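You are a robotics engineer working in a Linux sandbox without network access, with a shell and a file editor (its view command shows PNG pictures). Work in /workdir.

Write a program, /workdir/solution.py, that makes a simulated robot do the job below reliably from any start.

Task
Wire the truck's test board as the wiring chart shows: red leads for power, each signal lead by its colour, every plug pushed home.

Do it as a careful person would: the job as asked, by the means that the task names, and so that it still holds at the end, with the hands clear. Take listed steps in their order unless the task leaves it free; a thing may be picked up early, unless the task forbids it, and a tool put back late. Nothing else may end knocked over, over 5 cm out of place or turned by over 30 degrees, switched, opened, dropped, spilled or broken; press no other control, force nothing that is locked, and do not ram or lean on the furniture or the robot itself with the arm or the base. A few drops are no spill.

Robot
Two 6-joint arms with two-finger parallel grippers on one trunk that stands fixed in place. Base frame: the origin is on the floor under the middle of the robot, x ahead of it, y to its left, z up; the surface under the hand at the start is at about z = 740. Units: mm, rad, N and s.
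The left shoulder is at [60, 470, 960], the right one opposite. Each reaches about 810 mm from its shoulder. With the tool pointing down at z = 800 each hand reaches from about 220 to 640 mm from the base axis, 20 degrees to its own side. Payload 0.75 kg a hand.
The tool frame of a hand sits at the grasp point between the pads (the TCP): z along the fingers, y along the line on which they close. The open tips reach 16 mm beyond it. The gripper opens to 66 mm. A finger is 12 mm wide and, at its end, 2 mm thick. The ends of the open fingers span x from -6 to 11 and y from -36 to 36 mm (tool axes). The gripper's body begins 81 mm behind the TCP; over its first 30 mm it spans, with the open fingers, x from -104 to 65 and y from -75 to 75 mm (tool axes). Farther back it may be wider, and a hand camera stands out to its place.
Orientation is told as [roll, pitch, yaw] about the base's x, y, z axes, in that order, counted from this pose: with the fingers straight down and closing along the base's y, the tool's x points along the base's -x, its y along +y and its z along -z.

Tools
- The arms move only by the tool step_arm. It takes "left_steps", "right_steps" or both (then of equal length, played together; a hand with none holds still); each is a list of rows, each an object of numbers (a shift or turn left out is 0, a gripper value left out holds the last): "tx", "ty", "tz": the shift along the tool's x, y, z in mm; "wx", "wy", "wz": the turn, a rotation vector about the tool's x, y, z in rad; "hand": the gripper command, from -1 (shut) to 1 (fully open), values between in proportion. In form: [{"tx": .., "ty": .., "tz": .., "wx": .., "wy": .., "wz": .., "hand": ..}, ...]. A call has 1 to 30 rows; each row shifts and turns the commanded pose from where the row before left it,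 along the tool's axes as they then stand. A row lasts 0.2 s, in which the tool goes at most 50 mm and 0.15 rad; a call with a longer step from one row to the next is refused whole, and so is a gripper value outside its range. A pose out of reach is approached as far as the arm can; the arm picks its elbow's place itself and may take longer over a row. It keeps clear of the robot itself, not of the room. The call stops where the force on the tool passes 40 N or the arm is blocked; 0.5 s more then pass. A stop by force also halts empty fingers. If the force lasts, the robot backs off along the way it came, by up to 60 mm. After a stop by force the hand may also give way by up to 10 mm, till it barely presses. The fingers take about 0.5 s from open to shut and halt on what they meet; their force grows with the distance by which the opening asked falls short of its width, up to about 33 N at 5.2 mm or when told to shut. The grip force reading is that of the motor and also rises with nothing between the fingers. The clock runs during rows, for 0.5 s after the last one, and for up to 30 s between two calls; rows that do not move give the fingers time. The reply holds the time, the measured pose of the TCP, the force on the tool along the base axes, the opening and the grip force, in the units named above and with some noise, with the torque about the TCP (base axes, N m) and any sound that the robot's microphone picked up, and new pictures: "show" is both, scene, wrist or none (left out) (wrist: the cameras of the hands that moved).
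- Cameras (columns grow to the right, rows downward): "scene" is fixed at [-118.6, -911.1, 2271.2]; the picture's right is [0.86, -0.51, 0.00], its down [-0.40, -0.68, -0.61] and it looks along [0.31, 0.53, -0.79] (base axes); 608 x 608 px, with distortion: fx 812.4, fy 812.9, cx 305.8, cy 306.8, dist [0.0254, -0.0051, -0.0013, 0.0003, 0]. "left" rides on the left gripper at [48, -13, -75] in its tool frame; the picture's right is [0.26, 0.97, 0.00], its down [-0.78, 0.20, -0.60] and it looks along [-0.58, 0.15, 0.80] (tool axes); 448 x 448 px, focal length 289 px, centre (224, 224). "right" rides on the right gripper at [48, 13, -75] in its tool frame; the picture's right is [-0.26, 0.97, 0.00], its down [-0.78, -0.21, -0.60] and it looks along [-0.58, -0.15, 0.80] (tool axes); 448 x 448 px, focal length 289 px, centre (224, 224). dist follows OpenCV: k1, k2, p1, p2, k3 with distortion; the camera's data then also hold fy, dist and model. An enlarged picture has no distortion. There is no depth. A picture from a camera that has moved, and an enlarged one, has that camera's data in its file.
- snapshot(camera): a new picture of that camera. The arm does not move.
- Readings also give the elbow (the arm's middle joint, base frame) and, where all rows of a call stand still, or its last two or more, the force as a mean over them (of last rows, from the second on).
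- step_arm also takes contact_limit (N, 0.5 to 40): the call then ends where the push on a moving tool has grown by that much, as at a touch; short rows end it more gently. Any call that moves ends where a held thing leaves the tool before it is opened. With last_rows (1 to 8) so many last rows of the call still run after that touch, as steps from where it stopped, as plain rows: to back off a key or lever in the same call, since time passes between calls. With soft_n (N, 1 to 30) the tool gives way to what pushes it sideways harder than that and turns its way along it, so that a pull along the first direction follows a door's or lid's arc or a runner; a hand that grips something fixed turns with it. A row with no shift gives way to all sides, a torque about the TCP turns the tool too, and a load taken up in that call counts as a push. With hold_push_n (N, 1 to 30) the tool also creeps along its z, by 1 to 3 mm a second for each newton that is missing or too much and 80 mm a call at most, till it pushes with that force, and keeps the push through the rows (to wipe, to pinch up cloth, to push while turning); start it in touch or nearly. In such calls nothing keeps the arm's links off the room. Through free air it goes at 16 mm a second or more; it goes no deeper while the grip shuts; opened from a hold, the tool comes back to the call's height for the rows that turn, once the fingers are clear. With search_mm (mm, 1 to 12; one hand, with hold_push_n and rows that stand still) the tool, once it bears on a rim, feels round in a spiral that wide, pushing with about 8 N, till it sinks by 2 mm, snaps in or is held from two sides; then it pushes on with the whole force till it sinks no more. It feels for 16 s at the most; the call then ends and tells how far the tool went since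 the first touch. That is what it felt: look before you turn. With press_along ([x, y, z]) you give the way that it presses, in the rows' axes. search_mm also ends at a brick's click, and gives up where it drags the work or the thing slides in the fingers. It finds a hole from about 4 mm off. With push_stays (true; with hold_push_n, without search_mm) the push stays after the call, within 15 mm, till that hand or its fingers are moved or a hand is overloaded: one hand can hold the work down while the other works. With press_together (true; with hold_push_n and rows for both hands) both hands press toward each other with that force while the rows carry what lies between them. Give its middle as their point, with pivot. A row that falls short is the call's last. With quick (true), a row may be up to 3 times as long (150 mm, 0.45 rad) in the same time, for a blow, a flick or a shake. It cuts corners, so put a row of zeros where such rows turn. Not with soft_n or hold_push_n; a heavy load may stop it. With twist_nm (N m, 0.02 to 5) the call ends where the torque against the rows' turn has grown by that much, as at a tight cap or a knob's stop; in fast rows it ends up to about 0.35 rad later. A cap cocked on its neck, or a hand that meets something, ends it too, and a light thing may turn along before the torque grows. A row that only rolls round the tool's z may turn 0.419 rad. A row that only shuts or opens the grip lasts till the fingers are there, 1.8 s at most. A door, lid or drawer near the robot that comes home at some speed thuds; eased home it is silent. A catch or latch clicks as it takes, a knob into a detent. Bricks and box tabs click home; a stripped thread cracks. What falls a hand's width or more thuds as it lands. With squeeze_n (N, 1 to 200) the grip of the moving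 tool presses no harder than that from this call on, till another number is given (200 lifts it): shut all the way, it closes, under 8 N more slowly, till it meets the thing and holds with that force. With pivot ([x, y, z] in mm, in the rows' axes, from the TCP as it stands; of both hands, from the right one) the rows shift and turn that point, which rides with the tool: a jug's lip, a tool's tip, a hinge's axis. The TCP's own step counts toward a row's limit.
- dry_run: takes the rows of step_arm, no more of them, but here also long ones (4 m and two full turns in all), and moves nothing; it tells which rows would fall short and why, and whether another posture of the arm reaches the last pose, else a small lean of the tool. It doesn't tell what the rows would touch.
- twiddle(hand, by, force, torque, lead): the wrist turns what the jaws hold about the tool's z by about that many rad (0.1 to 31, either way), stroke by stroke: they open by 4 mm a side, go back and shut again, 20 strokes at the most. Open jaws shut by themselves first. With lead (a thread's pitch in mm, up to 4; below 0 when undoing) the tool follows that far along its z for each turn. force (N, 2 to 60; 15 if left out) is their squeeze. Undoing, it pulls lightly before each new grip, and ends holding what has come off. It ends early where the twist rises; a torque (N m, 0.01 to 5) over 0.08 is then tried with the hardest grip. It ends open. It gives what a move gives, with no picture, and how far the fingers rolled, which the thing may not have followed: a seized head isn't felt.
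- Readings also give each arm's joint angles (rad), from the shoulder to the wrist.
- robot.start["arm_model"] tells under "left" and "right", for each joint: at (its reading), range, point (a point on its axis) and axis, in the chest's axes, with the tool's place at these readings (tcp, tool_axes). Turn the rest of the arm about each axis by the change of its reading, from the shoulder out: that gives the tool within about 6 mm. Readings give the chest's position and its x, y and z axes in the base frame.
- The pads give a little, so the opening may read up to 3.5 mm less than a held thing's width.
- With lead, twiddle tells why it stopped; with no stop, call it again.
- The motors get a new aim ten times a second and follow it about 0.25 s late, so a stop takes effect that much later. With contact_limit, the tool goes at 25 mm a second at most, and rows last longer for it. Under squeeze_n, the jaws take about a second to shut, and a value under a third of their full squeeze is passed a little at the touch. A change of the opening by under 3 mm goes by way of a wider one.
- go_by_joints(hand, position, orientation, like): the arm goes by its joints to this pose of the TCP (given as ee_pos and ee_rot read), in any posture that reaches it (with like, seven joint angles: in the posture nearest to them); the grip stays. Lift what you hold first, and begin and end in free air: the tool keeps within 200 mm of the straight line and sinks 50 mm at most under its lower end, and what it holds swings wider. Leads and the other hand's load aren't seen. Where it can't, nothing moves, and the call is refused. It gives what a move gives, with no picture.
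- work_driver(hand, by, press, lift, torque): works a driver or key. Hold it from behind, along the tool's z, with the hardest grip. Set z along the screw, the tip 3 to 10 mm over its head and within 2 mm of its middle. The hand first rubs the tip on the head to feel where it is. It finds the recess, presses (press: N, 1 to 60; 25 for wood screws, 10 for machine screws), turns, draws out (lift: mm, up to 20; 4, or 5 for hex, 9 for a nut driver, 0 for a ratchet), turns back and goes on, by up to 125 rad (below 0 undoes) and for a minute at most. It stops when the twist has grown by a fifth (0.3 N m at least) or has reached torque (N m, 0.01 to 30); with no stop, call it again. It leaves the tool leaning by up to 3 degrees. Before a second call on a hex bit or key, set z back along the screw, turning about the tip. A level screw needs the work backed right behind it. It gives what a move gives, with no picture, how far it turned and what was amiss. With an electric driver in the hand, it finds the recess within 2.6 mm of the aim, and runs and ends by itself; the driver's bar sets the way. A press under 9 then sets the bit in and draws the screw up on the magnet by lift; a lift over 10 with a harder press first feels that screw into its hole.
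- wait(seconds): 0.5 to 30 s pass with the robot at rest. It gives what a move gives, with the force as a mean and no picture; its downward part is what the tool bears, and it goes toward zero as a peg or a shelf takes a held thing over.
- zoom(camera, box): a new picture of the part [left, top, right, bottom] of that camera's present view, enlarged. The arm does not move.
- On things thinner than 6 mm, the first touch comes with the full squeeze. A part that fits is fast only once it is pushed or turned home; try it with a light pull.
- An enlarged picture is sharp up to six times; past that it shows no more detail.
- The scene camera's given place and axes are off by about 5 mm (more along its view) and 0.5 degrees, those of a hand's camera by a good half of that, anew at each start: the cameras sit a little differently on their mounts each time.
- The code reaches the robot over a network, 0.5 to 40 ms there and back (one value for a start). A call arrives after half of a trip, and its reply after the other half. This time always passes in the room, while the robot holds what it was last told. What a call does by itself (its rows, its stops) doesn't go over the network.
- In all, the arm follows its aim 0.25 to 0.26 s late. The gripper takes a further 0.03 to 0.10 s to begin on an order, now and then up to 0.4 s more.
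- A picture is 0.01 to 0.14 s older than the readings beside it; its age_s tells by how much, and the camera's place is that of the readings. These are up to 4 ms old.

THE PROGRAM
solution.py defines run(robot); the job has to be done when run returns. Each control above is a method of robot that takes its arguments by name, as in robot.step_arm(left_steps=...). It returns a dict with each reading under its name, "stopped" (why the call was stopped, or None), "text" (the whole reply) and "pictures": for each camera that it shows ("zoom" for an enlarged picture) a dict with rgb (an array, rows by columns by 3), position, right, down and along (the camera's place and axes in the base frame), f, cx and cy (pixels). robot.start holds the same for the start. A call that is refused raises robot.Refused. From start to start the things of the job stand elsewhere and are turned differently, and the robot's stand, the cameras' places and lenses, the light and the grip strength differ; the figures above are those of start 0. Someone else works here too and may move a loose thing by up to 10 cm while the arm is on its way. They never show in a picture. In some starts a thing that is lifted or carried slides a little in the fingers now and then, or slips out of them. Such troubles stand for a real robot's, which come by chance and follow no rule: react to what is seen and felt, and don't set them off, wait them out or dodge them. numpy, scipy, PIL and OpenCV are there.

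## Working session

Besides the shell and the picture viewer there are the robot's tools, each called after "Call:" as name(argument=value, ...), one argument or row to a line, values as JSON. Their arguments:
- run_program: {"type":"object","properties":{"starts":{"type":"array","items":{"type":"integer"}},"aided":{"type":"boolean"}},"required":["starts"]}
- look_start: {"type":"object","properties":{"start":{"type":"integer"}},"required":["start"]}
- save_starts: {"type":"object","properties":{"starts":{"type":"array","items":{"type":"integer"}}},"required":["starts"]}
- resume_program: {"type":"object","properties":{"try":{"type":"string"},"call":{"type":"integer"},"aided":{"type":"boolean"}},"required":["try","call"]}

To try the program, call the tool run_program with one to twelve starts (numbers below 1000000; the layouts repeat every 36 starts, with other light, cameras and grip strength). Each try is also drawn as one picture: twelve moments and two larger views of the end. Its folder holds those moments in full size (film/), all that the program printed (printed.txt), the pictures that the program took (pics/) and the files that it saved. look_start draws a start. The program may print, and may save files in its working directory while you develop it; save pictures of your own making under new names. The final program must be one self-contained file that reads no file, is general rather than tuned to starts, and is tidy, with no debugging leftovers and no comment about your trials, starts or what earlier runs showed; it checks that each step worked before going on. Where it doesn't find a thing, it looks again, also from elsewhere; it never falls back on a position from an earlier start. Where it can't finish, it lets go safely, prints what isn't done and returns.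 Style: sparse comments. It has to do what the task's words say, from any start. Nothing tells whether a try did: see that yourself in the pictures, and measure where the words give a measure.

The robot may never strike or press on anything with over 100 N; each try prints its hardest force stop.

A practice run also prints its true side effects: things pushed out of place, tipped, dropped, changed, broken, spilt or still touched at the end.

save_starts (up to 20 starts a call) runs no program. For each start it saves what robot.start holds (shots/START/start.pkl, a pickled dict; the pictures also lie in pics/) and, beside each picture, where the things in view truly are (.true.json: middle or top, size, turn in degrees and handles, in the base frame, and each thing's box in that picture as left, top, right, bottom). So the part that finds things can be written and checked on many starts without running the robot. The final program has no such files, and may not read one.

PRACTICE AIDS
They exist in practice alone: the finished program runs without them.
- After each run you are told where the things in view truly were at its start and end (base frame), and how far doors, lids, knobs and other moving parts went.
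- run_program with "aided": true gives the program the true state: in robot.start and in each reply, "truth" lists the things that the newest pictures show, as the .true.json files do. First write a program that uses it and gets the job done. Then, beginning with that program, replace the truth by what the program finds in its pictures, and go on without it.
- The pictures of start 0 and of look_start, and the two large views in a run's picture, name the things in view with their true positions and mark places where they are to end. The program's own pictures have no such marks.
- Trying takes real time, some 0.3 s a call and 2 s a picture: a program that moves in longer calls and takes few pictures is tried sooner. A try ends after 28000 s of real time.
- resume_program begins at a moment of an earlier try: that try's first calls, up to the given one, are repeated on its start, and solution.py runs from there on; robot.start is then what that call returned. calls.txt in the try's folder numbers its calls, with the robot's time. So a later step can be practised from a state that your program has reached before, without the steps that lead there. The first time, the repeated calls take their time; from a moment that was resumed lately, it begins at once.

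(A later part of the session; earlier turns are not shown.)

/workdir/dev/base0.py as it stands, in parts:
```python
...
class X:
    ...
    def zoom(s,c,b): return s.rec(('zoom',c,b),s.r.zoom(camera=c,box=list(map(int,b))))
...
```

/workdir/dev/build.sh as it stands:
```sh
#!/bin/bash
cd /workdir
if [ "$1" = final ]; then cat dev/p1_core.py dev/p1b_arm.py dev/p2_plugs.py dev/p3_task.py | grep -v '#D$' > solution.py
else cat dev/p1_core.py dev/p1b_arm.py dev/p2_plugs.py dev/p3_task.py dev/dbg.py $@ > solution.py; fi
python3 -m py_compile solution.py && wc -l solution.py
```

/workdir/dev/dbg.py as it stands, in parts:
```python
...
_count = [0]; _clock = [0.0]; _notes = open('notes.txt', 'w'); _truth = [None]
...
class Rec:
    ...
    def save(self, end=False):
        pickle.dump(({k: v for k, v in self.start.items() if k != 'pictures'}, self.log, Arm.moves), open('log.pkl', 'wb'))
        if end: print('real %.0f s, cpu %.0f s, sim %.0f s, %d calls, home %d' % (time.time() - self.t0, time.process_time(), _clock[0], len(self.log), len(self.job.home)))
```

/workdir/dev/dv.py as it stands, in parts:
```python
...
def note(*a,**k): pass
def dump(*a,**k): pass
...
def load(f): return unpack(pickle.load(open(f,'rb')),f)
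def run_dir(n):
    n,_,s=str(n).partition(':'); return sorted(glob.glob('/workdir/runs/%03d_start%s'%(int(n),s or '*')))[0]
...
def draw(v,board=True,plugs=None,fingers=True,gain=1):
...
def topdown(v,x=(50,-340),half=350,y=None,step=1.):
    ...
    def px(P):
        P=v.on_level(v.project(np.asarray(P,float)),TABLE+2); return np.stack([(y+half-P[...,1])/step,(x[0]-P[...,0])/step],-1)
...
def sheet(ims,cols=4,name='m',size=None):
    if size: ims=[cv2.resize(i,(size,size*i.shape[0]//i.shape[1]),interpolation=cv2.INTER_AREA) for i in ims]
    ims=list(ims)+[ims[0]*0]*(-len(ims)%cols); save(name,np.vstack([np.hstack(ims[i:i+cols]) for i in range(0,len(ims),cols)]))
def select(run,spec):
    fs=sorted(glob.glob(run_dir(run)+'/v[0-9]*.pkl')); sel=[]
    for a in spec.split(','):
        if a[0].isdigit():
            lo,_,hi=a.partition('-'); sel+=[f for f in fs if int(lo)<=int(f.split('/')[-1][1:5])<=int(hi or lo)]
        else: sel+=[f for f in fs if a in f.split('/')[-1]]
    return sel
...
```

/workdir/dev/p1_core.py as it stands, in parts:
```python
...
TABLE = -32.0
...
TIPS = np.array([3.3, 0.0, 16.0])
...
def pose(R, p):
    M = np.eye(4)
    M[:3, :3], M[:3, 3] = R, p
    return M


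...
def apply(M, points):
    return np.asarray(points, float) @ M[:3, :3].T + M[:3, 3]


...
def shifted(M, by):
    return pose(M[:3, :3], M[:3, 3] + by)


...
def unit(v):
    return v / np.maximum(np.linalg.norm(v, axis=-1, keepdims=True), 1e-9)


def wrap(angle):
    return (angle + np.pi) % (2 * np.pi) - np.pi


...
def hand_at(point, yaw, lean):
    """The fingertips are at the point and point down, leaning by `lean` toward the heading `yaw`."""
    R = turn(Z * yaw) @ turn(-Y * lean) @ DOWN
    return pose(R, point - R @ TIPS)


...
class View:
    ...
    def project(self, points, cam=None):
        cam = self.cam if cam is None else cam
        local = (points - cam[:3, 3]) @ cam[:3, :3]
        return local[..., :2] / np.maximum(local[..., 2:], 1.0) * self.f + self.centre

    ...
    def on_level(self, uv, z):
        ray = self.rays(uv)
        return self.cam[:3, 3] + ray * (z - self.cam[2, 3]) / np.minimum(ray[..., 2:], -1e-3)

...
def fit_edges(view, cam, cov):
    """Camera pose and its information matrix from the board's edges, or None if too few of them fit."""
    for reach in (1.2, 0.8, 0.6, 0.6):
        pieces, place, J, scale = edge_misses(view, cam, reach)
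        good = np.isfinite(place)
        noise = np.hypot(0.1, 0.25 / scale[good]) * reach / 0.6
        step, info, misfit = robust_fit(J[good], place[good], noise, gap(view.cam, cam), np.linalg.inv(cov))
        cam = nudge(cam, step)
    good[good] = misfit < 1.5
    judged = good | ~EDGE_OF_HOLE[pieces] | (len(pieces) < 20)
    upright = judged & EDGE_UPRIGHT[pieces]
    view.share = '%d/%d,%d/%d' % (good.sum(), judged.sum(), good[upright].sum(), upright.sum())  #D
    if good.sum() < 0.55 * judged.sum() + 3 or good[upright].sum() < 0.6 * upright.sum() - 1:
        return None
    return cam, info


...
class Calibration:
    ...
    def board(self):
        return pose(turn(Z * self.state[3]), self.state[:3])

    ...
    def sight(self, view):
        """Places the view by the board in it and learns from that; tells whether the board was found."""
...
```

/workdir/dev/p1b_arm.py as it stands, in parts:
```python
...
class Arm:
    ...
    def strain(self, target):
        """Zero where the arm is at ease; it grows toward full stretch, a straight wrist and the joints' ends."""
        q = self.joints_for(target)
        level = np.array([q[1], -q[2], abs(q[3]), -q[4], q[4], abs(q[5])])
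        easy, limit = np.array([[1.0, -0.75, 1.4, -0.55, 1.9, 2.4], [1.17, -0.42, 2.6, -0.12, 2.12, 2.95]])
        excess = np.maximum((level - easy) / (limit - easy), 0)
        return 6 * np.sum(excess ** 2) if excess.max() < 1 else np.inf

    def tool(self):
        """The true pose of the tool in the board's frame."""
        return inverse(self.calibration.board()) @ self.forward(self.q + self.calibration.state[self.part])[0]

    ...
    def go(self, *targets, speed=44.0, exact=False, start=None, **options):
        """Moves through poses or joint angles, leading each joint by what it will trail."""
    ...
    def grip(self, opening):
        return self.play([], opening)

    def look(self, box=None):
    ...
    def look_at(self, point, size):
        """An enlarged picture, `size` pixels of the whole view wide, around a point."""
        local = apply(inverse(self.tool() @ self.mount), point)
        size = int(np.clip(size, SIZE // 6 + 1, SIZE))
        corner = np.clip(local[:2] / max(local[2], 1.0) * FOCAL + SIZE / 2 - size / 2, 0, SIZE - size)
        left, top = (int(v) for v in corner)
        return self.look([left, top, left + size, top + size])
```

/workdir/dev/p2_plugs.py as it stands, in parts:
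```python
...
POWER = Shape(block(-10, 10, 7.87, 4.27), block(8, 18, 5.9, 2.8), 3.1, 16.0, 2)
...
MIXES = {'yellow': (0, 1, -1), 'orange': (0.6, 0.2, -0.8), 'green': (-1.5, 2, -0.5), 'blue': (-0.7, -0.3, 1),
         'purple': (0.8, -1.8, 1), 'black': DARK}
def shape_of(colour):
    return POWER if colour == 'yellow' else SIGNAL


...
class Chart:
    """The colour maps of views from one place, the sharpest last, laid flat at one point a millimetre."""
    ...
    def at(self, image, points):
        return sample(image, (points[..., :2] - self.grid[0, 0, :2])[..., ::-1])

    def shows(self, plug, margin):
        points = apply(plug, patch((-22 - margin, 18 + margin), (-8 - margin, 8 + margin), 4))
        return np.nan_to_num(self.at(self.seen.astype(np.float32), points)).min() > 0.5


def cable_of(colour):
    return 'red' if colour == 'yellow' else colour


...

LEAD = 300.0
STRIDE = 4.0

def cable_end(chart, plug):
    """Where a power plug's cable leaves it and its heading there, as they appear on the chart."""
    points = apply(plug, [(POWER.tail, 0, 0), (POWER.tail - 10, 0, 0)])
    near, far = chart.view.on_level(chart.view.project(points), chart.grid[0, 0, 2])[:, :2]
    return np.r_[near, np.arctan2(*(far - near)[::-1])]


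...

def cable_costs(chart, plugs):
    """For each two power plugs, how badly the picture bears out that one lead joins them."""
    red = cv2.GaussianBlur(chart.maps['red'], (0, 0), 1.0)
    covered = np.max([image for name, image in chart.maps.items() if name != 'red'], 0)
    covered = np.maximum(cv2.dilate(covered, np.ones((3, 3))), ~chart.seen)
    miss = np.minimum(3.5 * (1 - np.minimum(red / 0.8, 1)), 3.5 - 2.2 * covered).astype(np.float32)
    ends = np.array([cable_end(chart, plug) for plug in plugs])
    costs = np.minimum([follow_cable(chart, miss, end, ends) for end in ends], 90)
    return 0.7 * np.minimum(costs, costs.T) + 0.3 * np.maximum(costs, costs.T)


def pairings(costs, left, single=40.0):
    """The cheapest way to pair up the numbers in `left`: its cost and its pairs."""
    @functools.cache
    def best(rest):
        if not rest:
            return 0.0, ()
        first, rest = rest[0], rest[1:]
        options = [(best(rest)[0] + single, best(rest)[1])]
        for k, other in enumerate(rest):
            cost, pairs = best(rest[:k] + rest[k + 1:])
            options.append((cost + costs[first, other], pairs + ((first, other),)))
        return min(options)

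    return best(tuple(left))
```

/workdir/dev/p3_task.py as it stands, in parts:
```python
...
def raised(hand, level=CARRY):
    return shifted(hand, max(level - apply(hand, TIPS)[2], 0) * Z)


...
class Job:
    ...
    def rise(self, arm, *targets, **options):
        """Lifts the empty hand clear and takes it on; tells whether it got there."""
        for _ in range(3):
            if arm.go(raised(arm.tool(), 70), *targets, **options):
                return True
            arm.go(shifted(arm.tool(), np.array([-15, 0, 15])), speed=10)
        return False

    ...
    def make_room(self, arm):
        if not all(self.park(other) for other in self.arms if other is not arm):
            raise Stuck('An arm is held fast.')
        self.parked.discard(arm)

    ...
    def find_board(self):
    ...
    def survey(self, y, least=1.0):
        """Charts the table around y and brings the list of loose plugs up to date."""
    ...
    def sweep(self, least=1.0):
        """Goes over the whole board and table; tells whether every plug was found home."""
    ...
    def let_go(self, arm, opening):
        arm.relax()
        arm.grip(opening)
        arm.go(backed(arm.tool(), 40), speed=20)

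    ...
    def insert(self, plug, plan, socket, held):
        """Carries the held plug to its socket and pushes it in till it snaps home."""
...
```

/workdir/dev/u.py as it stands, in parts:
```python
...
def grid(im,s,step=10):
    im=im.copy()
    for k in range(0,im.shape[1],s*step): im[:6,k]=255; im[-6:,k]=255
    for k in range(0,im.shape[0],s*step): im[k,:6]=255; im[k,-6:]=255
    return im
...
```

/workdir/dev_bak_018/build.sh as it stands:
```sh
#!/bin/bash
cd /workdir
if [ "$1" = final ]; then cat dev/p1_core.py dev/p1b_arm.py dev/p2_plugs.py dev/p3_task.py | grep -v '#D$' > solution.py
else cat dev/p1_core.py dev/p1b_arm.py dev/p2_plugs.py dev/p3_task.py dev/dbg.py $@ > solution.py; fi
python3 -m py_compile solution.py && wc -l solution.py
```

View /workdir/out/m.png

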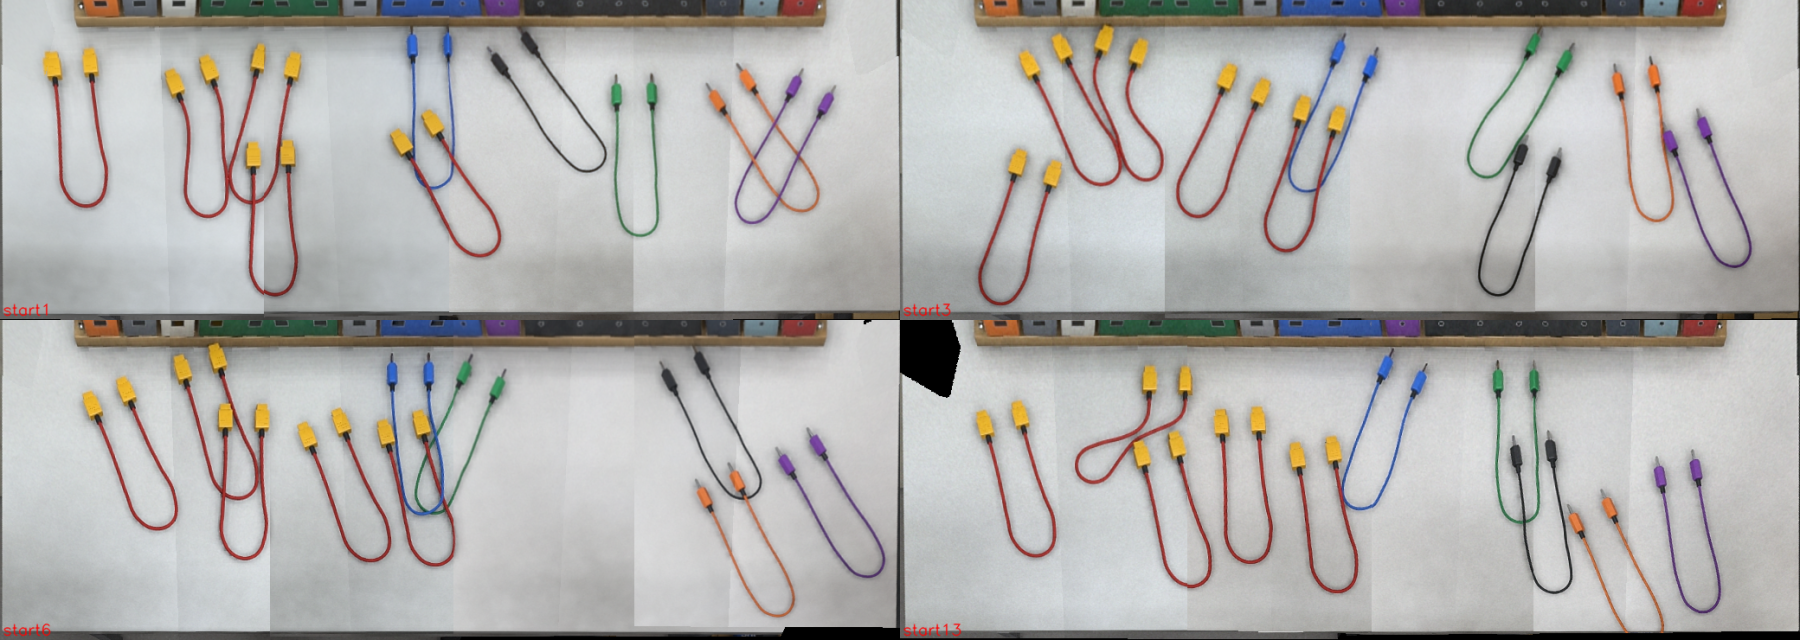

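```bash
cd /workdir; python3 - <<'E'
import re
s=open('dev/p2_plugs.py').read()
a=s.index("def cable_end(chart, plug):"); b=s.index("def pairings(")
new='''def cable_end(chart, plug, shape):
    """Where a plug's cable leaves it and its heading there, as they appear on the chart."""
    points = apply(plug, [(shape.tail, 0, 0), (shape.tail - 10, 0, 0)])
    near, far = chart.view.on_level(chart.view.project(points), chart.grid[0, 0, 2])[:, :2]
    return np.r_[near, np.arctan2(*(far - near)[::-1])]


def resampled(path, count=31):
    reach = np.r_[0, np.cumsum(np.linalg.norm(np.diff(path, axis=0), axis=1))]
    return np.array([np.interp(np.linspace(0, reach[-1], count), reach, column) for column in path.T]).T


def follow_cable(chart, miss, start, ends):
    """The best smooth runs, as long as a lead, from one cable end to each of the others, as (cost, path).

    The run to its own end is the one that may stop anywhere.
    """
    bends = np.array([-0.34, -0.22, -0.12, -0.05, 0, 0.05, 0.12, 0.22, 0.34])
    paths, heading, curve, cost = start[None, None, :2], start[2:], np.zeros(1), np.zeros(1)
    best = [(np.inf, None)] * len(ends)
    for length in np.arange(STRIDE, LEAD * 1.25, STRIDE):
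        stiffness = 0.25 if length < 10 else 1.0
        cost = (cost[:, None] + stiffness * (10 * bends ** 2 + 25 * (bends - curve[:, None]) ** 2)).ravel()
        curve, heading = np.tile(bends, len(paths)), (heading[:, None] + bends).ravel()
        place = np.repeat(paths[:, -1], len(bends), 0) + STRIDE * np.c_[np.cos(heading), np.sin(heading)]
        cost += np.nan_to_num(chart.at(miss, place), nan=2.0)
        order = np.argsort(cost)[:4000]
        order = order[cost[order] < cost[order[0]] + 30]
        cells = np.c_[place[order] // 2, heading[order] // 0.16] @ [1e7, 1e3, 1]
        order = order[np.sort(np.unique(cells, return_index=True)[1])[:900]]
        paths = np.hstack([paths[order // len(bends)], place[order, None]])
        heading, curve, cost = heading[order], curve[order], cost[order]
        for k, end in enumerate(ends if length > LEAD * 0.75 else ()):
            total = cost * LEAD / length + ((length - LEAD) / 12) ** 2
            if (end != start).any():
                total += ((paths[:, -1] - end[:2]) ** 2).sum(1) / 9 + (wrap(heading - end[2] - np.pi) / 0.4) ** 2
            if total.min() < best[k][0]:
                best[k] = total.min(), paths[total.argmin()]
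    return best


def cable_misses(chart, colour):
    """For each point of the chart, how much speaks against a cable of this colour running through it."""
    own = cv2.GaussianBlur(chart.maps[colour], (0, 0), 1.0)
    covered = np.max([image for name, image in chart.maps.items() if name != colour], 0)
    covered = np.maximum(cv2.dilate(covered, np.ones((3, 3))), ~chart.seen)
    return np.minimum(3.5 * (1 - np.minimum(own / (0.8 if colour == 'red' else 0.6), 1)), 3.5 - 2.2 * covered).astype(np.float32)


'''
open('dev/p2_plugs.py','w').write(s[:a]+new+s[b:])
E
cat > dev/r1.py <<'E'
"""trace test: r1.py RUN:start idx ..."""
import sys,time; sys.path.insert(0,'/workdir/dev')
from dv import *
COL={'red':(255,0,255),'black':(0,255,255),'blue':(255,255,0),'green':(255,0,0),'orange':(0,0,255),'purple':(0,255,0)}
def chart_of(v):
    y=np.clip(v.cam[1,3],-350,350); return Chart(v.all,(-175,y),(225,350),TABLE+5)
def trace(v):
    ch=chart_of(v); out=[]
    for colour in MIXES:
        P=[M for c,M in v.plugs if c==colour and ch.shows(M,0)]
        if not P: continue
        miss=cable_misses(ch,cable_of(colour)); ends=np.array([cable_end(ch,M,shape_of(colour)) for M in P])
        runs=[follow_cable(ch,miss,e,ends) for e in ends]
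        c=np.minimum([[r[0] for r in row] for row in runs],90); cc=0.7*np.minimum(c,c.T)+0.3*np.maximum(c,c.T)
        pairs=pairings(cc,range(len(P)))[1]
        for i,j in pairs:
            if c[i,j]>c[j,i]: i,j=j,i
            out.append((colour,P[i],P[j],runs[i][j][0],runs[i][j][1]))
        for i in set(range(len(P)))-{k for p in pairs for k in p}: out.append((colour,P[i],None,*runs[i][i]))
    return ch,out
if __name__=='__main__':
    ims=[]
    for r,spec in zip(sys.argv[1::2],sys.argv[2::2]):
        fs=select(r,'survey')
        for n in spec.split(','):
            v=load(fs[int(n)]); t=time.time(); ch,out=trace(v); im,px=topdown(v)
            print(r,n,'%.1fs'%(time.time()-t),[(c[:3],round(k),B is not None,p is not None and 4*(len(p)-1)) for c,A,B,k,p in out])
            for c,A,B,k,p in out:
                if p is not None:
                    for q in px(np.c_[resampled(p),np.full(31,TABLE+5)]): cv2.circle(im,tuple(q.round().astype(int).tolist()),1,COL[cable_of(c)],-1)
            ims.append(im)
    sheet(ims,2 if len(ims)<=4 else 3,size=None if len(ims)<=4 else 600)
E
python3 dev/r1.py 18:1 0,2 18:6 1,3
```

```text
18:1 0 1.3s [('ora', 19, True, 308), ('gre', 42, True, 312), ('pur', 25, True, 308), ('bla', 49, False, 288)]
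18:1 2 2.1s [('yel', 13, True, 308), ('yel', 14, True, 308), ('yel', 14, True, 312), ('yel', 14, False, 300), ('yel', 15, False, 300), ('blu', 27, True, 312), ('bla', 76, True, 320)]
18:6 1 1.8s [('yel', 35, False, 284), ('ora', 14, True, 308), ('gre', 50, True, 312), ('blu', 34, True, 308), ('pur', 94, False, 300), ('pur', 74, False, 296), ('bla', 20, False, 284)]
18:6 3 1.3s [('yel', 17, True, 312), ('yel', 14, True, 308), ('yel', 14, True, 308), ('yel', 17, False, 276)]
```

View /workdir/out/m.png

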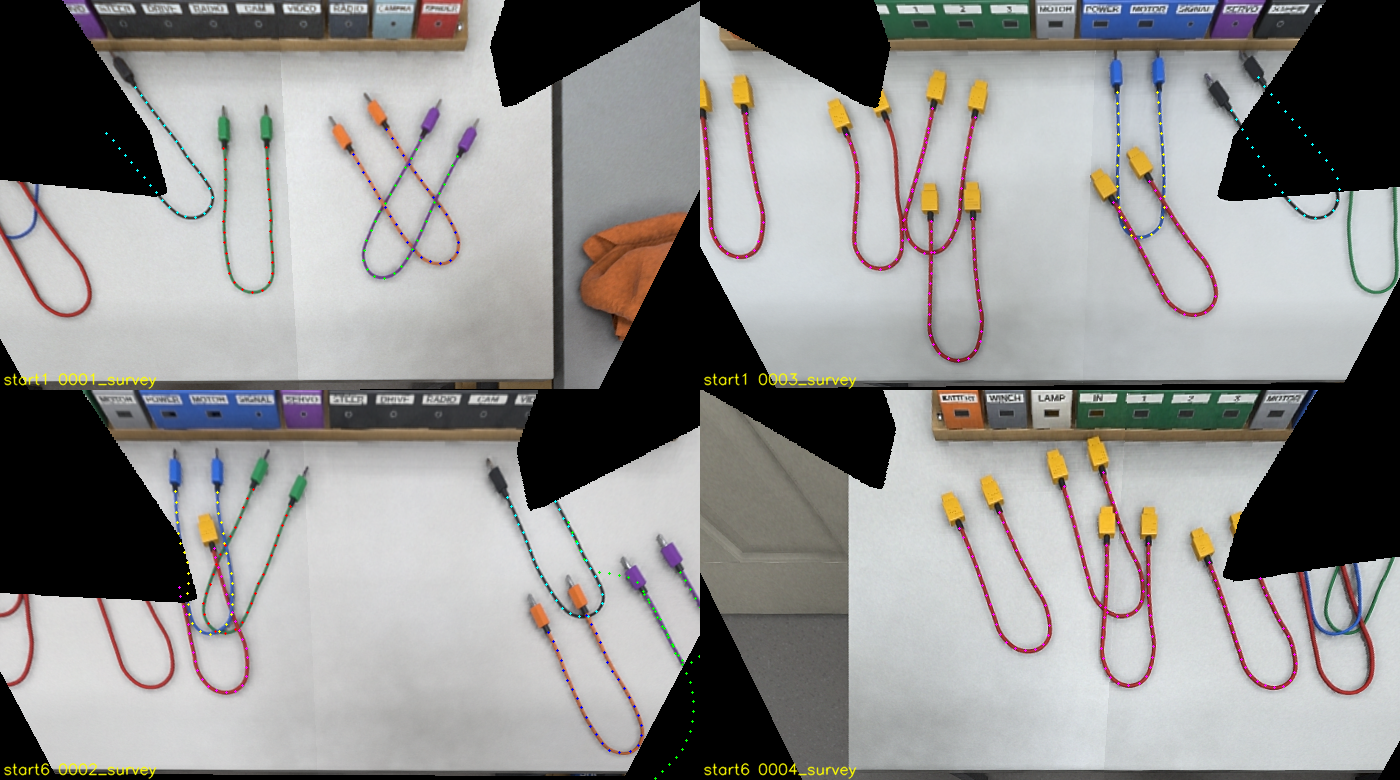

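```bash
cd /workdir; sed -i 's/^LEAD = 300.0/LEAD = 308.0/' dev/p2_plugs.py
python3 - <<'E'
s=open('/workdir/dev/p2_plugs.py').read()
s=s.replace('''def pairings(''','''def cable_costs(chart, plugs):
    miss = cable_misses(chart, 'red')
    ends = np.array([cable_end(chart, plug, POWER) for plug in plugs])
    costs = np.minimum([[run[0] for run in follow_cable(chart, miss, end, ends)] for end in ends], 90)
    return 0.7 * np.minimum(costs, costs.T) + 0.3 * np.maximum(costs, costs.T)


def pairings(''')
open('/workdir/dev/p2_plugs.py','w').write(s)
s=open('/workdir/dev/p1_core.py').read()
s=s.replace("good.sum() < 0.55 * judged.sum() + 3 or","good.sum() < 0.55 * judged.sum() + 2 or")
open('/workdir/dev/p1_core.py','w').write(s)
E
cat > dev/e7.py <<'E'

def scene_zoom(robot, job, p, tag, size=110):
    pic = robot.start['pictures']['scene']
    l = (apply(job.calibration.board(), p) - np.array(pic['position'])) @ np.array([pic['right'], pic['down'], pic['along']]).T
    u, v = (l[:2] / l[2] * pic['f'] + [pic['cx'], pic['cy']] - size / 2).astype(int).tolist()
    r = robot.zoom(camera='scene', box=[u, v, u + size, v + size])['pictures']['zoom']['rgb']
    _count[0] += 1; cv2.imwrite('s%04d_%s.png' % (_count[0], tag), np.asarray(r)[..., ::-1])

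def run(robot):
    cv2.setNumThreads(1)
    robot = Rec(robot); job = Job(robot); robot.job = job
    job.find_board(); job.sweep()
    # colour, near y, pinch index, mode, goal of pinch, heading of the lead there
    for colour, y, k, mode, goal, heading in [('green', -200, 15, 'lift', (-290, -230), 0), ('black', -70, 15, 'drag', (-300, -130), 0),
            ('yellow', 440, 15, 'lift', (-290, 440), 0), ('yellow', 40, 15, 'lift', (-240, 110), 0.0), ('blue', 25, 13, 'lift', (-280, -30), 0),
            ('purple', -410, 15, 'lift', (-290, -450), 0), ('yellow', 210, 15, 'drag', (-310, 370), 0.0)]:
        job.survey(y)
        plug = min((p for p in job.loose if p.colour == colour and p.mate), key=lambda p: abs(p.pose[1, 3] - y) + (100 * (p.pose[0, 3] > -100) if y == 210 else 0))
        ends = np.array([cable_end(job.chart, p.pose, p.shape) for p in (plug, plug.mate)])
        path = resampled(follow_cable(job.chart, cable_misses(job.chart, cable_of(colour)), ends[0], ends)[1][1])
        t = path[k + 1] - path[k - 1]; yaw = np.arctan2(t[1], t[0])
        was = np.arctan2(*((path[0] + path[-1]) / 2 - path[15])[::-1])
        opts = [(arm.strain(hand_at(np.r_[path[k], TABLE], a, 0)) + arm.strain(hand_at(np.r_[goal, TABLE], a + heading - was, 0)) + 0.3 * (np.sin(a) * arm.side > 0) + abs(arm.side * 300 - y) / 1000, i, a) for i, arm in enumerate(job.arms) for a in (yaw, wrap(yaw + np.pi))]
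        c, i, a = min(opts); arm = job.arms[i]
        note('EXP', colour, mode, path[k], arm.name, np.degrees(a), c, np.degrees(was))
        job.make_room(arm)
        hand = hand_at(np.r_[path[k], TABLE], a, 0)
        job.rise(arm, raised(hand, 60), shifted(hand, 30 * Z), opening=18, exact=True)
        view = arm.look(); seen = job.calibration.sight(view); dump(view, 'pinch', plugs=[], path=path)
        arm.go(shifted(hand, 8 * Z), shifted(hand, -3 * Z), speed=7)
        note(' down', seen, apply(arm.tool(), TIPS) - apply(hand, TIPS), arm.force)
        arm.grip(0); note(' width', arm.width)
        dump(arm.look_at(np.r_[path[k], TABLE], 150), 'pinched', plugs=[])
        d = np.array([np.cos(heading), np.sin(heading), 0]); g = np.r_[goal, TABLE]; b = a + heading - was
        if mode == 'lift':
            H = 215 + 10 * abs(k - 15)
            mid = np.r_[(path[0] + path[-1]) / 2, TABLE]
            arm.go(shifted(hand, 10 * Z), hand_at(mid + H * Z, a, 0), speed=30, rest=2)
            scene_zoom(robot, job, mid + 110 * Z, 'hang')
            arm.go(hand_at(g + 150 * d + H * Z, b, 0), speed=30, rest=3)
            arm.go(hand_at(g + 150 * d + (H - 50) * Z, b, 0), hand_at(g + 110 * d + (H - 85) * Z, b, 0), speed=15)
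            scene_zoom(robot, job, g + 150 * d + 80 * Z, 'touch')
            arm.go(hand_at(g + 15 * d + 15 * Z, b, 0), hand_at(g + 4 * Z, b, 0), speed=20)
        else:
            arm.go(shifted(hand, 8 * Z), hand_at(g + 8 * Z, b, 0), hand_at(g + 3 * Z, b, 0), speed=20)
        note(' end', apply(arm.tool(), TIPS), arm.width)
        job.let_go(arm, 18)
        job.survey(goal[1])
        robot.save()
E
dev/build.sh dev/e7.py
```

```text
1581 solution.py
```

Call:
run_program(
  starts=[1],
)

```text
start 1: the program crashed; ended at 202 s after 135 calls; force stops 2, the hardest at 43 N; side effects: none; picture: runs/019_start1/film.png
truly, at the start (base frame, mm): red power lead middle [393.0, 367.0, 743.0]; power plug middle [484.0, 397.0, 744.0], turned -85.0 degrees; power plug middle [487.0, 355.0, 744.0], turned -85.0 degrees; red power lead middle [382.0, 223.0, 743.0]; power plug middle [464.0, 259.0, 744.0], turned -68.0 degrees; power plug middle [480.0, 220.0, 744.0], turned -68.0 degrees; red power lead middle [289.0, 147.0, 743.0]; power plug middle [381.0, 170.0, 745.0], turned -89.0 degrees; power plug middle [383.0, 128.0, 744.0], turned -89.0 degrees; red power lead middle [397.0, 163.0, 743.0]; power plug middle [492.0, 163.0, 744.0], turned -103.0 degrees; power plug middle [483.0, 122.0, 744.0], turned -103.0 degrees; red power lead middle [328.0, -71.0, 743.0]; power plug middle [396.0, -4.0, 745.0], turned -58.0 degrees; power plug middle [418.0, -40.0, 745.0], turned -58.0 degrees; black signal lead middle [425.0, -189.0, 742.0]
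truly, at the end (base frame, mm): red power lead middle [310.0, 370.0, 743.0]; power plug middle [409.0, 395.0, 744.0], turned -92.0 degrees; power plug middle [395.0, 326.0, 744.0], turned -96.0 degrees; red power lead middle [382.0, 223.0, 743.0]; power plug middle [464.0, 259.0, 744.0], turned -68.0 degrees; power plug middle [480.0, 220.0, 744.0], turned -68.0 degrees; red power lead middle [289.0, 147.0, 743.0]; power plug middle [381.0, 170.0, 745.0], turned -89.0 degrees; power plug middle [383.0, 128.0, 744.0], turned -89.0 degrees; red power lead middle [397.0, 163.0, 743.0]; power plug middle [492.0, 163.0, 744.0], turned -103.0 degrees; power plug middle [483.0, 122.0, 744.0], turned -103.0 degrees; red power lead middle [338.0, -37.0, 751.0]; power plug middle [391.0, 51.0, 744.0], turned -60.0 degrees; power plug middle [444.0, -64.0, 744.0], turned -79.0 degrees; black signal lead middle [378.0, -191.0, 742.0]
Traceback (most recent call last):
  File "solution.py", line 1574, in run
    scene_zoom(robot, job, g + 150 * d + 80 * Z, 'touch')
    ~~~~~~~~~~^^^^^^^^^^^^^^^^^^^^^^^^^^^^^^^^^^^^^^^^^^^
  File "solution.py", line 1538, in scene_zoom
    r = robot.zoom(camera='scene', box=[u, v, u + size, v + size])['pictures']['zoom']['rgb']
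        ~~~~~~~~~~^^^^^^^^^^^^^^^^^^^^^^^^^^^^^^^^^^^^^^^^^^^^^^^^
  File "solution.py", line 1524, in call
    t = time.time(); r = getattr(self.robot, name)(**kw)
                         ~~~~~~~~~~~~~~~~~~~~~~~~~^^^^^^
Refused: 613 is not a number from 0 to 608
```

```bash
cd /workdir; python3 dev/n.py 19 full | grep -v "sight\| seat \|pairs\|survey"; cat > dev/r2.py <<'E'
import sys; sys.path.insert(0,'/workdir/dev')
from dv import *
d=run_dir(sys.argv[1]); lo,hi=map(int,sys.argv[2].split('-')); ims=[]
for f in sorted(glob.glob(d+'/[sv][0-9]*.p??'),key=lambda f:f.split('/')[-1][1:5]):
    n=int(f.split('/')[-1][1:5])
    if not lo<=n<=hi or any(t in f for t in sys.argv[3:]): continue
    if f.endswith('png'): im=cv2.imread(f)[...,::-1].copy(); cv2.putText(im,f.split('/')[-1],(3,20),0,.7,(255,255,0),1,cv2.LINE_AA)
    elif 'survey' in f: im=topdown(load(f),x=(25,-355),half=190)[0]
    else: im=draw(load(f),False,[],False,1.25)
    ims.append(cv2.resize(im,(300,300),interpolation=cv2.INTER_AREA))
sheet(ims,6)
E
python3 dev/r2.py 19 5-40
```

```text
== 019_start1
33 v5 EXP green lift [-243.6 -218.4] right 87.624050763525 0.5869833132069043 2.154442804076688
40 v6 down False [-0.1 -0.2 2.1] [-2.9 -4.1 21 ]
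41 v6 width 1.1
51 v9 end [-288.1 -229.9 -26 ] 0.8
61 v11 EXP black drag [-166.3 -167.2] right 117.93674235403317 0.23 34.86237674366521
69 v12 down False [0.5 -1.1 2.5] [-5.5 -4.8 20.4]
70 v12 STOP right stopped in row 1 (right hand): the force on the tool passed its limit at 40 N (the readings are from after the stop); the commanded pose is now the measured one [] [0.7 0.5 1.9 0 0.7 -1.4] [1 0.1 -0.4]
70 v12 width 10.1
73 v13 end [-293.9 -133.6 -24.8] 10.1
85 v15 EXP yellow lift [-208 422] left -87.49259720989812 2.359942318051995 5.047597203625828
94 v16 down False [0.3 -1.9 -0.2] [-2.4 2.2 11.8]
95 v16 width 2.5
106 v19 end [-288.6 437.2 -26 ] 2.5
117 v21 EXP yellow lift [-263.1 -43.6] right 118.96364479763425 1.0990272060862667 31.4619817886031
129 v22 down False [0.2 0.9 3.4] [-2.8 -6.3 12.3]
130 v22 width 2.5
140 v25 end [-233.8 107.7 -27.2] 2.1
158 v27 EXP blue lift [-178.1 37.3] right 33.36574866065509 0.325 1.4086445542484054
165 v28 down True [-0.1 1.9 1.2] [-1.8 -0.6 8.4]
166 v28 width 1.1
169 v29 STOP right None ['right hand out of reach, approached as far as the arm can'] [0.8 1 0.2 0.1 1.9 0.2] [-1.3 -1.7 0.1]
176 v31 end [-279 -29.3 -30.6] 0.8
186 v33 EXP purple lift [-225.8 -338.3] right 55.39971257475411 2.8171936989709403 -27.786191819752403
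193 v34 down False [3 1.8 0.3] [-7.1 -2.9 25.7]
194 v34 STOP right stopped in row 1 (right hand): the force on the tool passed its limit at 43 N (the readings are from after the stop); the commanded pose is now the measured one [] [0.3 0.3 2.4 0.1 0.4 -0.7] [-2.7 -0.7 10.2]
194 v34 width 3.2
```

View /workdir/out/m.png

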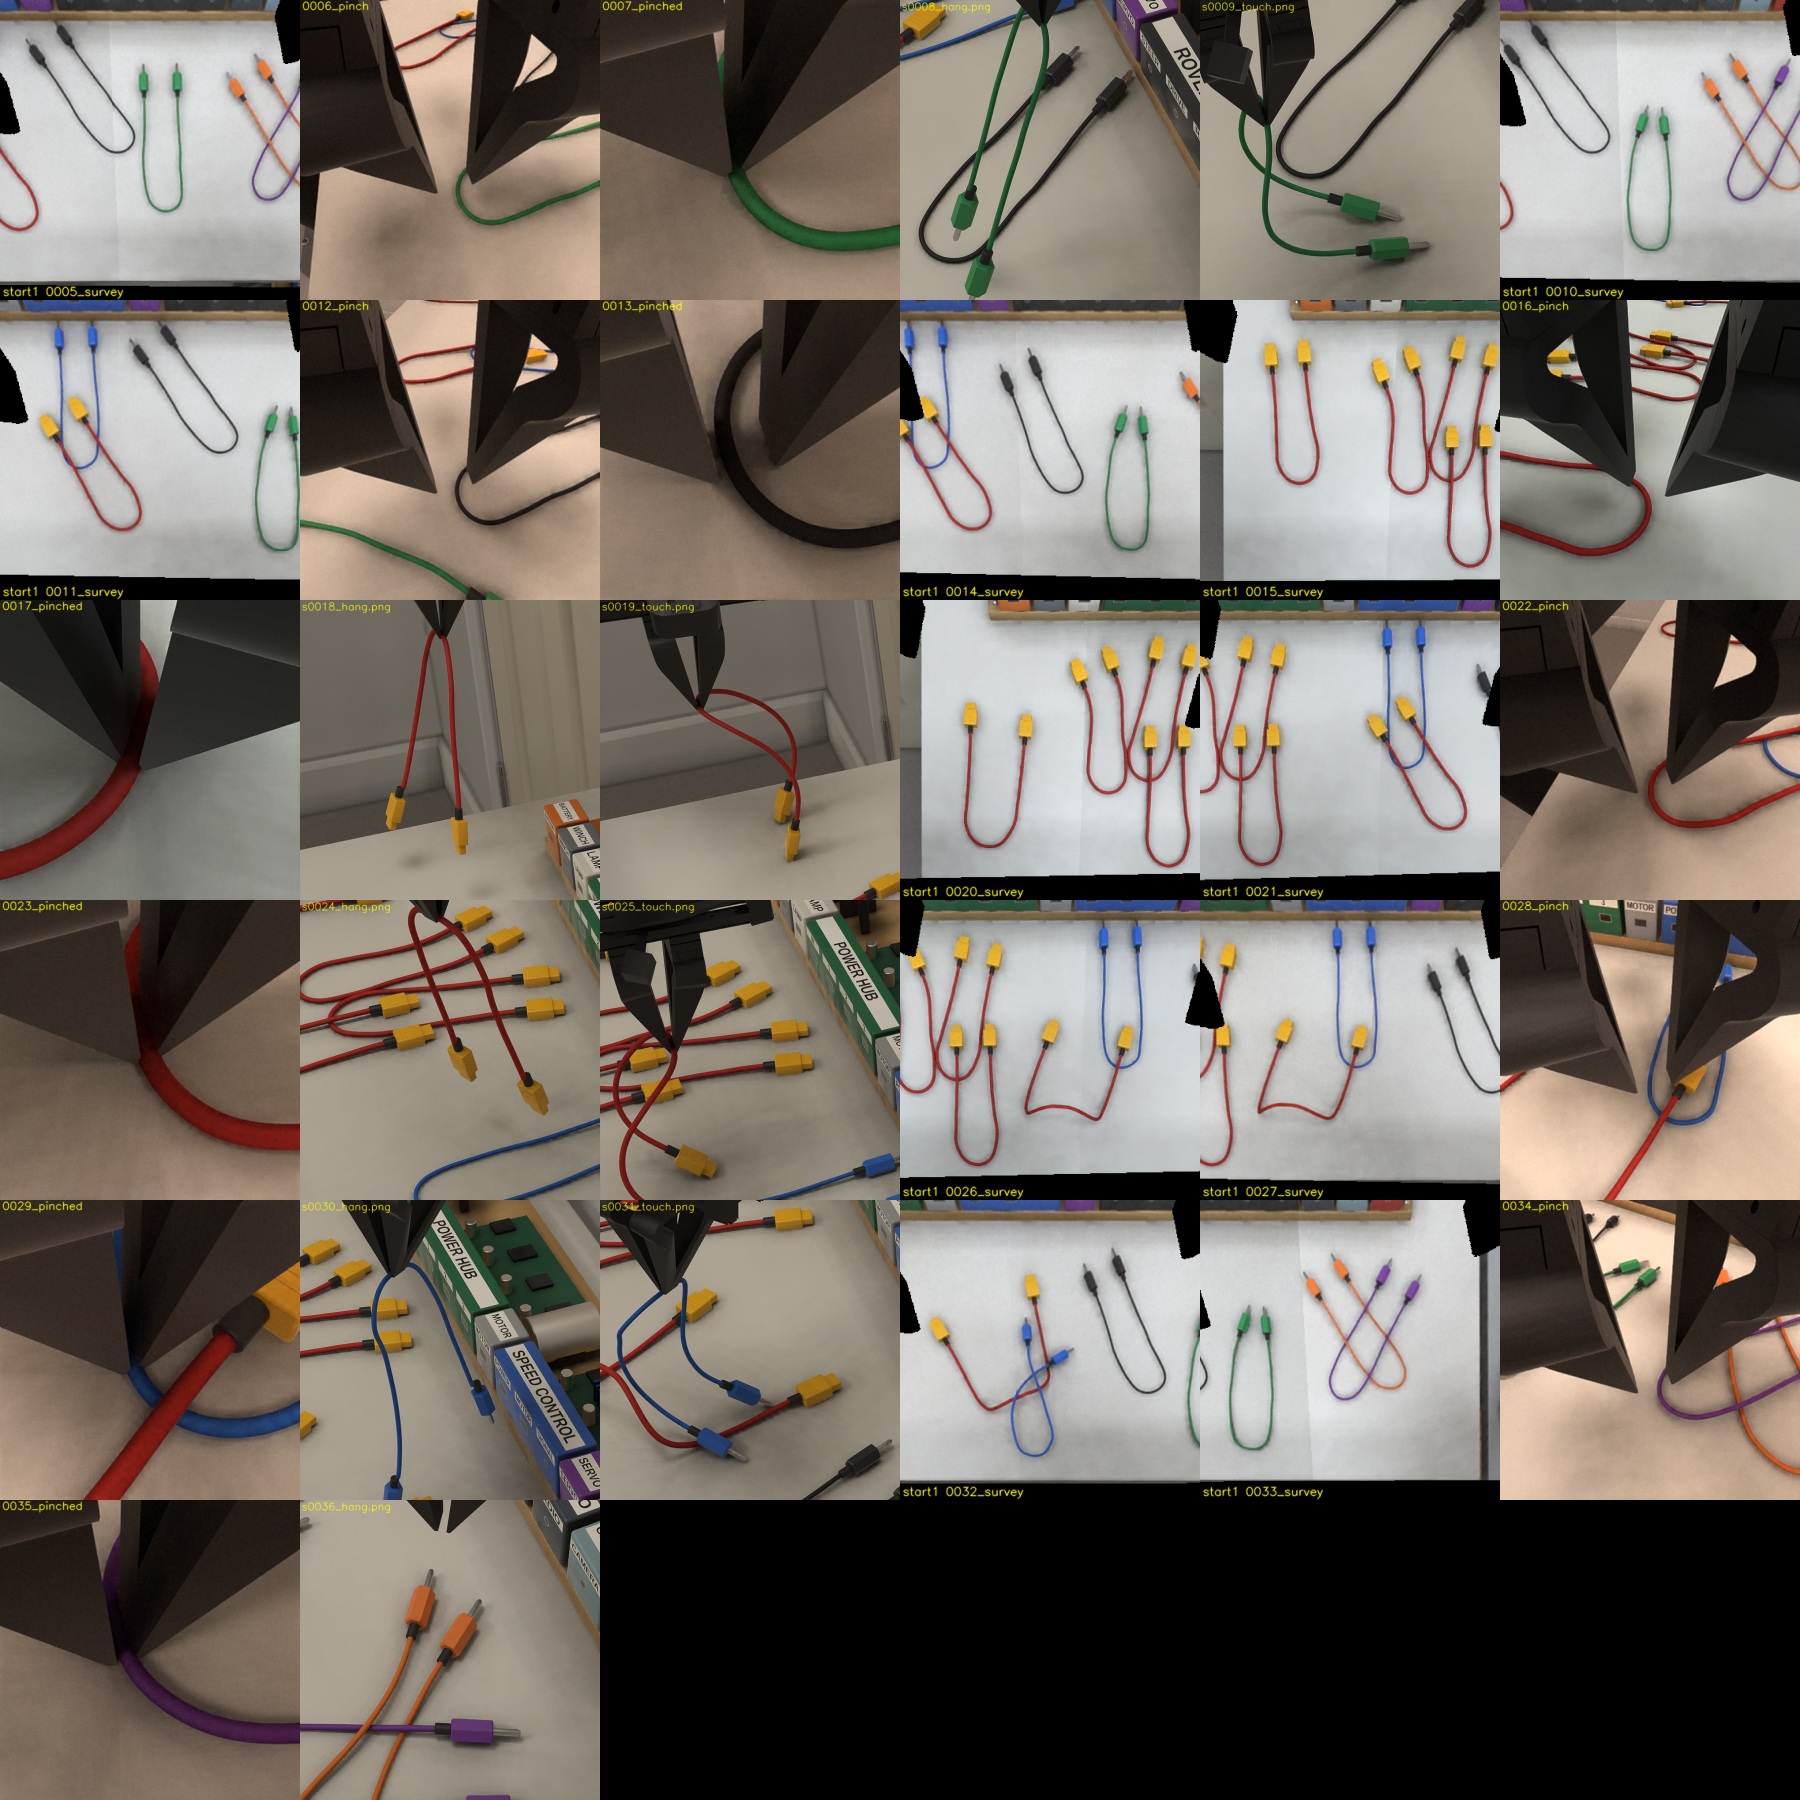

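```bash
cd /workdir; cat > dev/r3.py <<'E'
"""over/under test"""
import sys,time,os; sys.path.insert(0,'/workdir/dev')
from r1 import *
def course(colour,A,B,path):
    sh=shape_of(colour); xs=np.arange(sh.shoulder+(7 if sh is POWER else 0),sh.tail,-1.0)
    ends=[apply(M,xs[:,None]*X)[:,:2] for M in (A,B)]
    line=np.vstack([ends[0],resampled(path,300),ends[1][::-1]])
    part=np.where(xs>-sh.shoulder+2,0,1); part=np.r_[part,np.full(300,2),part[::-1]]
    return line,part,np.array([sh.width/2,3,2])[part]
def break_in(ch,line,part,near):
    n=unit(np.gradient(line,axis=0))[:,::-1]*[1,-1]
    col=ch.at(ch.even,line)
    out=np.zeros(len(line))
    for k in (0,2):
        out[part==k]=np.linalg.norm(col[part==k]-np.nanmedian(col[part==k],0),axis=1)
    return np.nan_to_num(out)*near
if __name__=='__main__':
    cache='/workdir/out/traces.pkl'; C=pickle.load(open(cache,'rb')) if os.path.exists(cache) else {}
    ims=[]
    for s in sys.argv[1].split(','):
        for f in select('18:'+s,'survey')[:4]:
            v=load(f); ch=chart_of(v)
            if f not in C: C[f]=trace(v)[1]
            L=[(c,)+course(c,A,B,p) for c,A,B,k,p in C[f] if B is not None and k<70]
            for a,b in itertools.combinations(L,2):
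                d=np.linalg.norm(a[1][:,None]-b[1],axis=2)-a[3][:,None]-b[3]
                if d.min()>-2.5: continue
                na,nb=d.min(1)<0,d.min(0)<0
                va,vb=break_in(ch,a[1],a[2],na),break_in(ch,b[1],b[2],nb)
                m=a[1][na].mean(0)
                if sys.argv[2]=='red' and not a[0]==b[0]: continue
                if sys.argv[2]=='other' and a[0]==b[0]: continue
                im=topdown(v,x=(m[0]+36,m[0]-36),half=36,y=m[1],step=.36)[0]
                fa=a[1][:,0].mean()<b[1][:,0].mean()
                cv2.putText(im,'%s %s %s %.2f %.1f'%(s,a[0][:3],'F' if fa else 'R',va.max(),va.sum()),(2,12),0,.45,(0,0,200),1,cv2.LINE_AA)
                cv2.putText(im,'%s %s %s %.2f %.1f'%(s,b[0][:3],'R' if fa else 'F',vb.max(),vb.sum()),(2,26),0,.45,(0,0,200),1,cv2.LINE_AA)
                ims.append(im[:200,:200])
    pickle.dump(C,open(cache,'wb')); sheet(ims[:40],8)
E
time python3 dev/r3.py 1,2,3,4,5,6,7,9,10,11,13,18 red
```

```text
real	0m52.356s
user	0m52.552s
sys	0m0.475s
```

View /workdir/out/m.png

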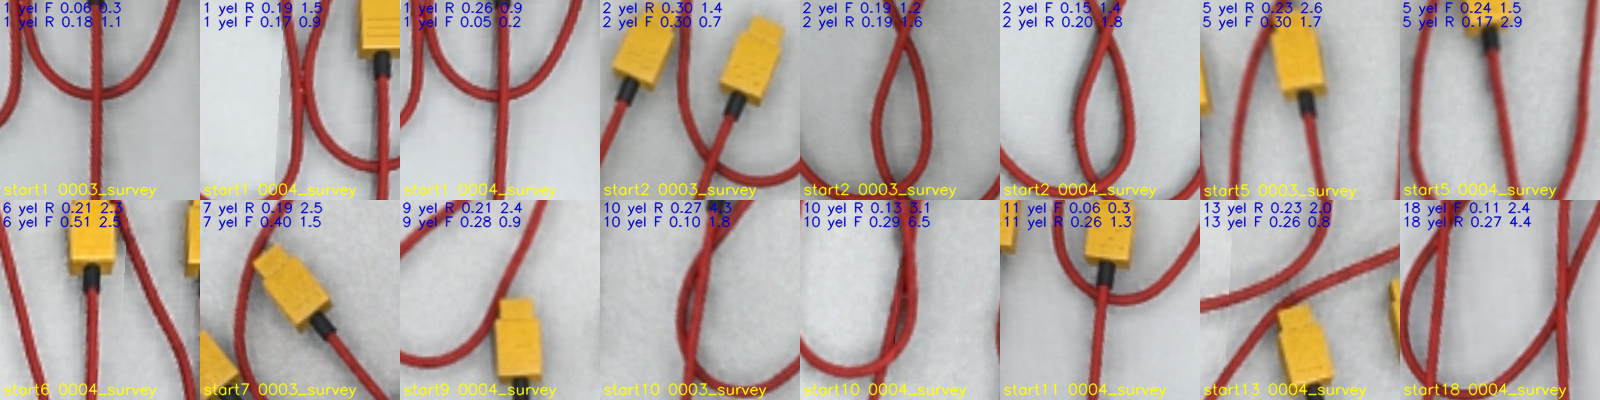

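```bash
cd /workdir; cat > dev/r3.py <<'E'
"""over/under test"""
import sys,time,os; sys.path.insert(0,'/workdir/dev')
from r1 import *
def course(path):
    return gaussian_filter1d(resampled(path,600),4,axis=0,mode='nearest')
def rough(ch,line,near):
    t=unit(np.gradient(line,axis=0))[near]; n=t[:,::-1]*[1,-1]
    P=line[near][:,None]+n[:,None]*np.array([-0.8,0,0.8])[:,None]
    im=ch.even
    d=ch.at(im,P+0.8*t[:,None])-ch.at(im,P-0.8*t[:,None])
    return np.nansum(d**2)*100
if __name__=='__main__':
    cache='/workdir/out/traces.pkl'; C=pickle.load(open(cache,'rb')) if os.path.exists(cache) else {}
    ims=[]
    for s in sys.argv[1].split(','):
        for f in select('18:'+s,'survey')[:4]:
            v=load(f); ch=chart_of(v)
            if f not in C: C[f]=trace(v)[1]
            L=[(c,course(p)) for c,A,B,k,p in C[f] if B is not None and k<70]
            for a,b in itertools.combinations(L,2):
                if (sys.argv[2]=='red')!=(a[0]==b[0]): continue
                d=np.linalg.norm(a[1][:,None]-b[1],axis=2); da=d.min(1)
                for i in [i for i in range(1,599) if da[i]<0.6 and da[i]==da[max(i-25,0):i+25].min()]:
                    j=d[i].argmin(); m=a[1][i]; k=np.arange(600)
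                    va,vb=rough(ch,a[1],(da<3)&(abs(k-i)<24)),rough(ch,b[1],(d.min(0)<3)&(abs(k-j)<24))
                    im=topdown(v,x=(m[0]+20,m[0]-20),half=20,y=m[1],step=.25)[0][:160,:160].copy()
                    top,q=(a,i) if va<vb else (b,j)
                    for e in (-28,28):
                        p=top[1][np.clip(q+e,0,599)]; cv2.circle(im,(int((m[1]+20-p[1])*4),int((m[0]+20-p[0])*4)),3,(0,255,0),-1)
                    cv2.putText(im,'%s %.1f %.1f'%(s,min(va,vb),max(va,vb)),(2,14),0,.5,(0,0,200),1,cv2.LINE_AA)
                    ims.append(im)
    pickle.dump(C,open(cache,'wb')); sheet(ims[:50],10)
E
time python3 dev/r3.py 1,2,3,4,5,6,7,9,10,11,13,18 red
```

```text
real	0m7.114s
user	0m6.925s
sys	0m0.544s
```

View /workdir/out/m.png

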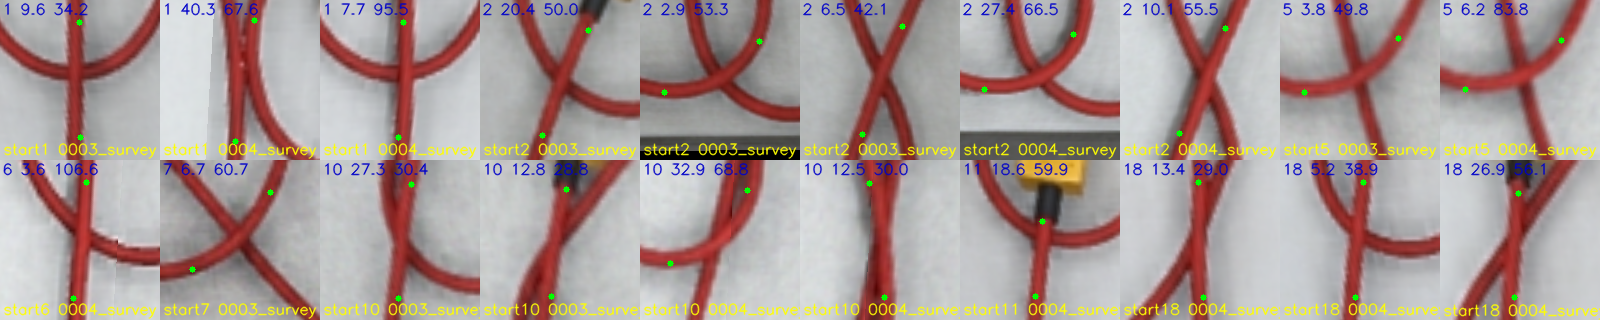

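```bash
cd /workdir; python3 dev/r3.py 1,2,3,4,5,6,7,9,10,11,13,18 other
```

```text
(no output)
```

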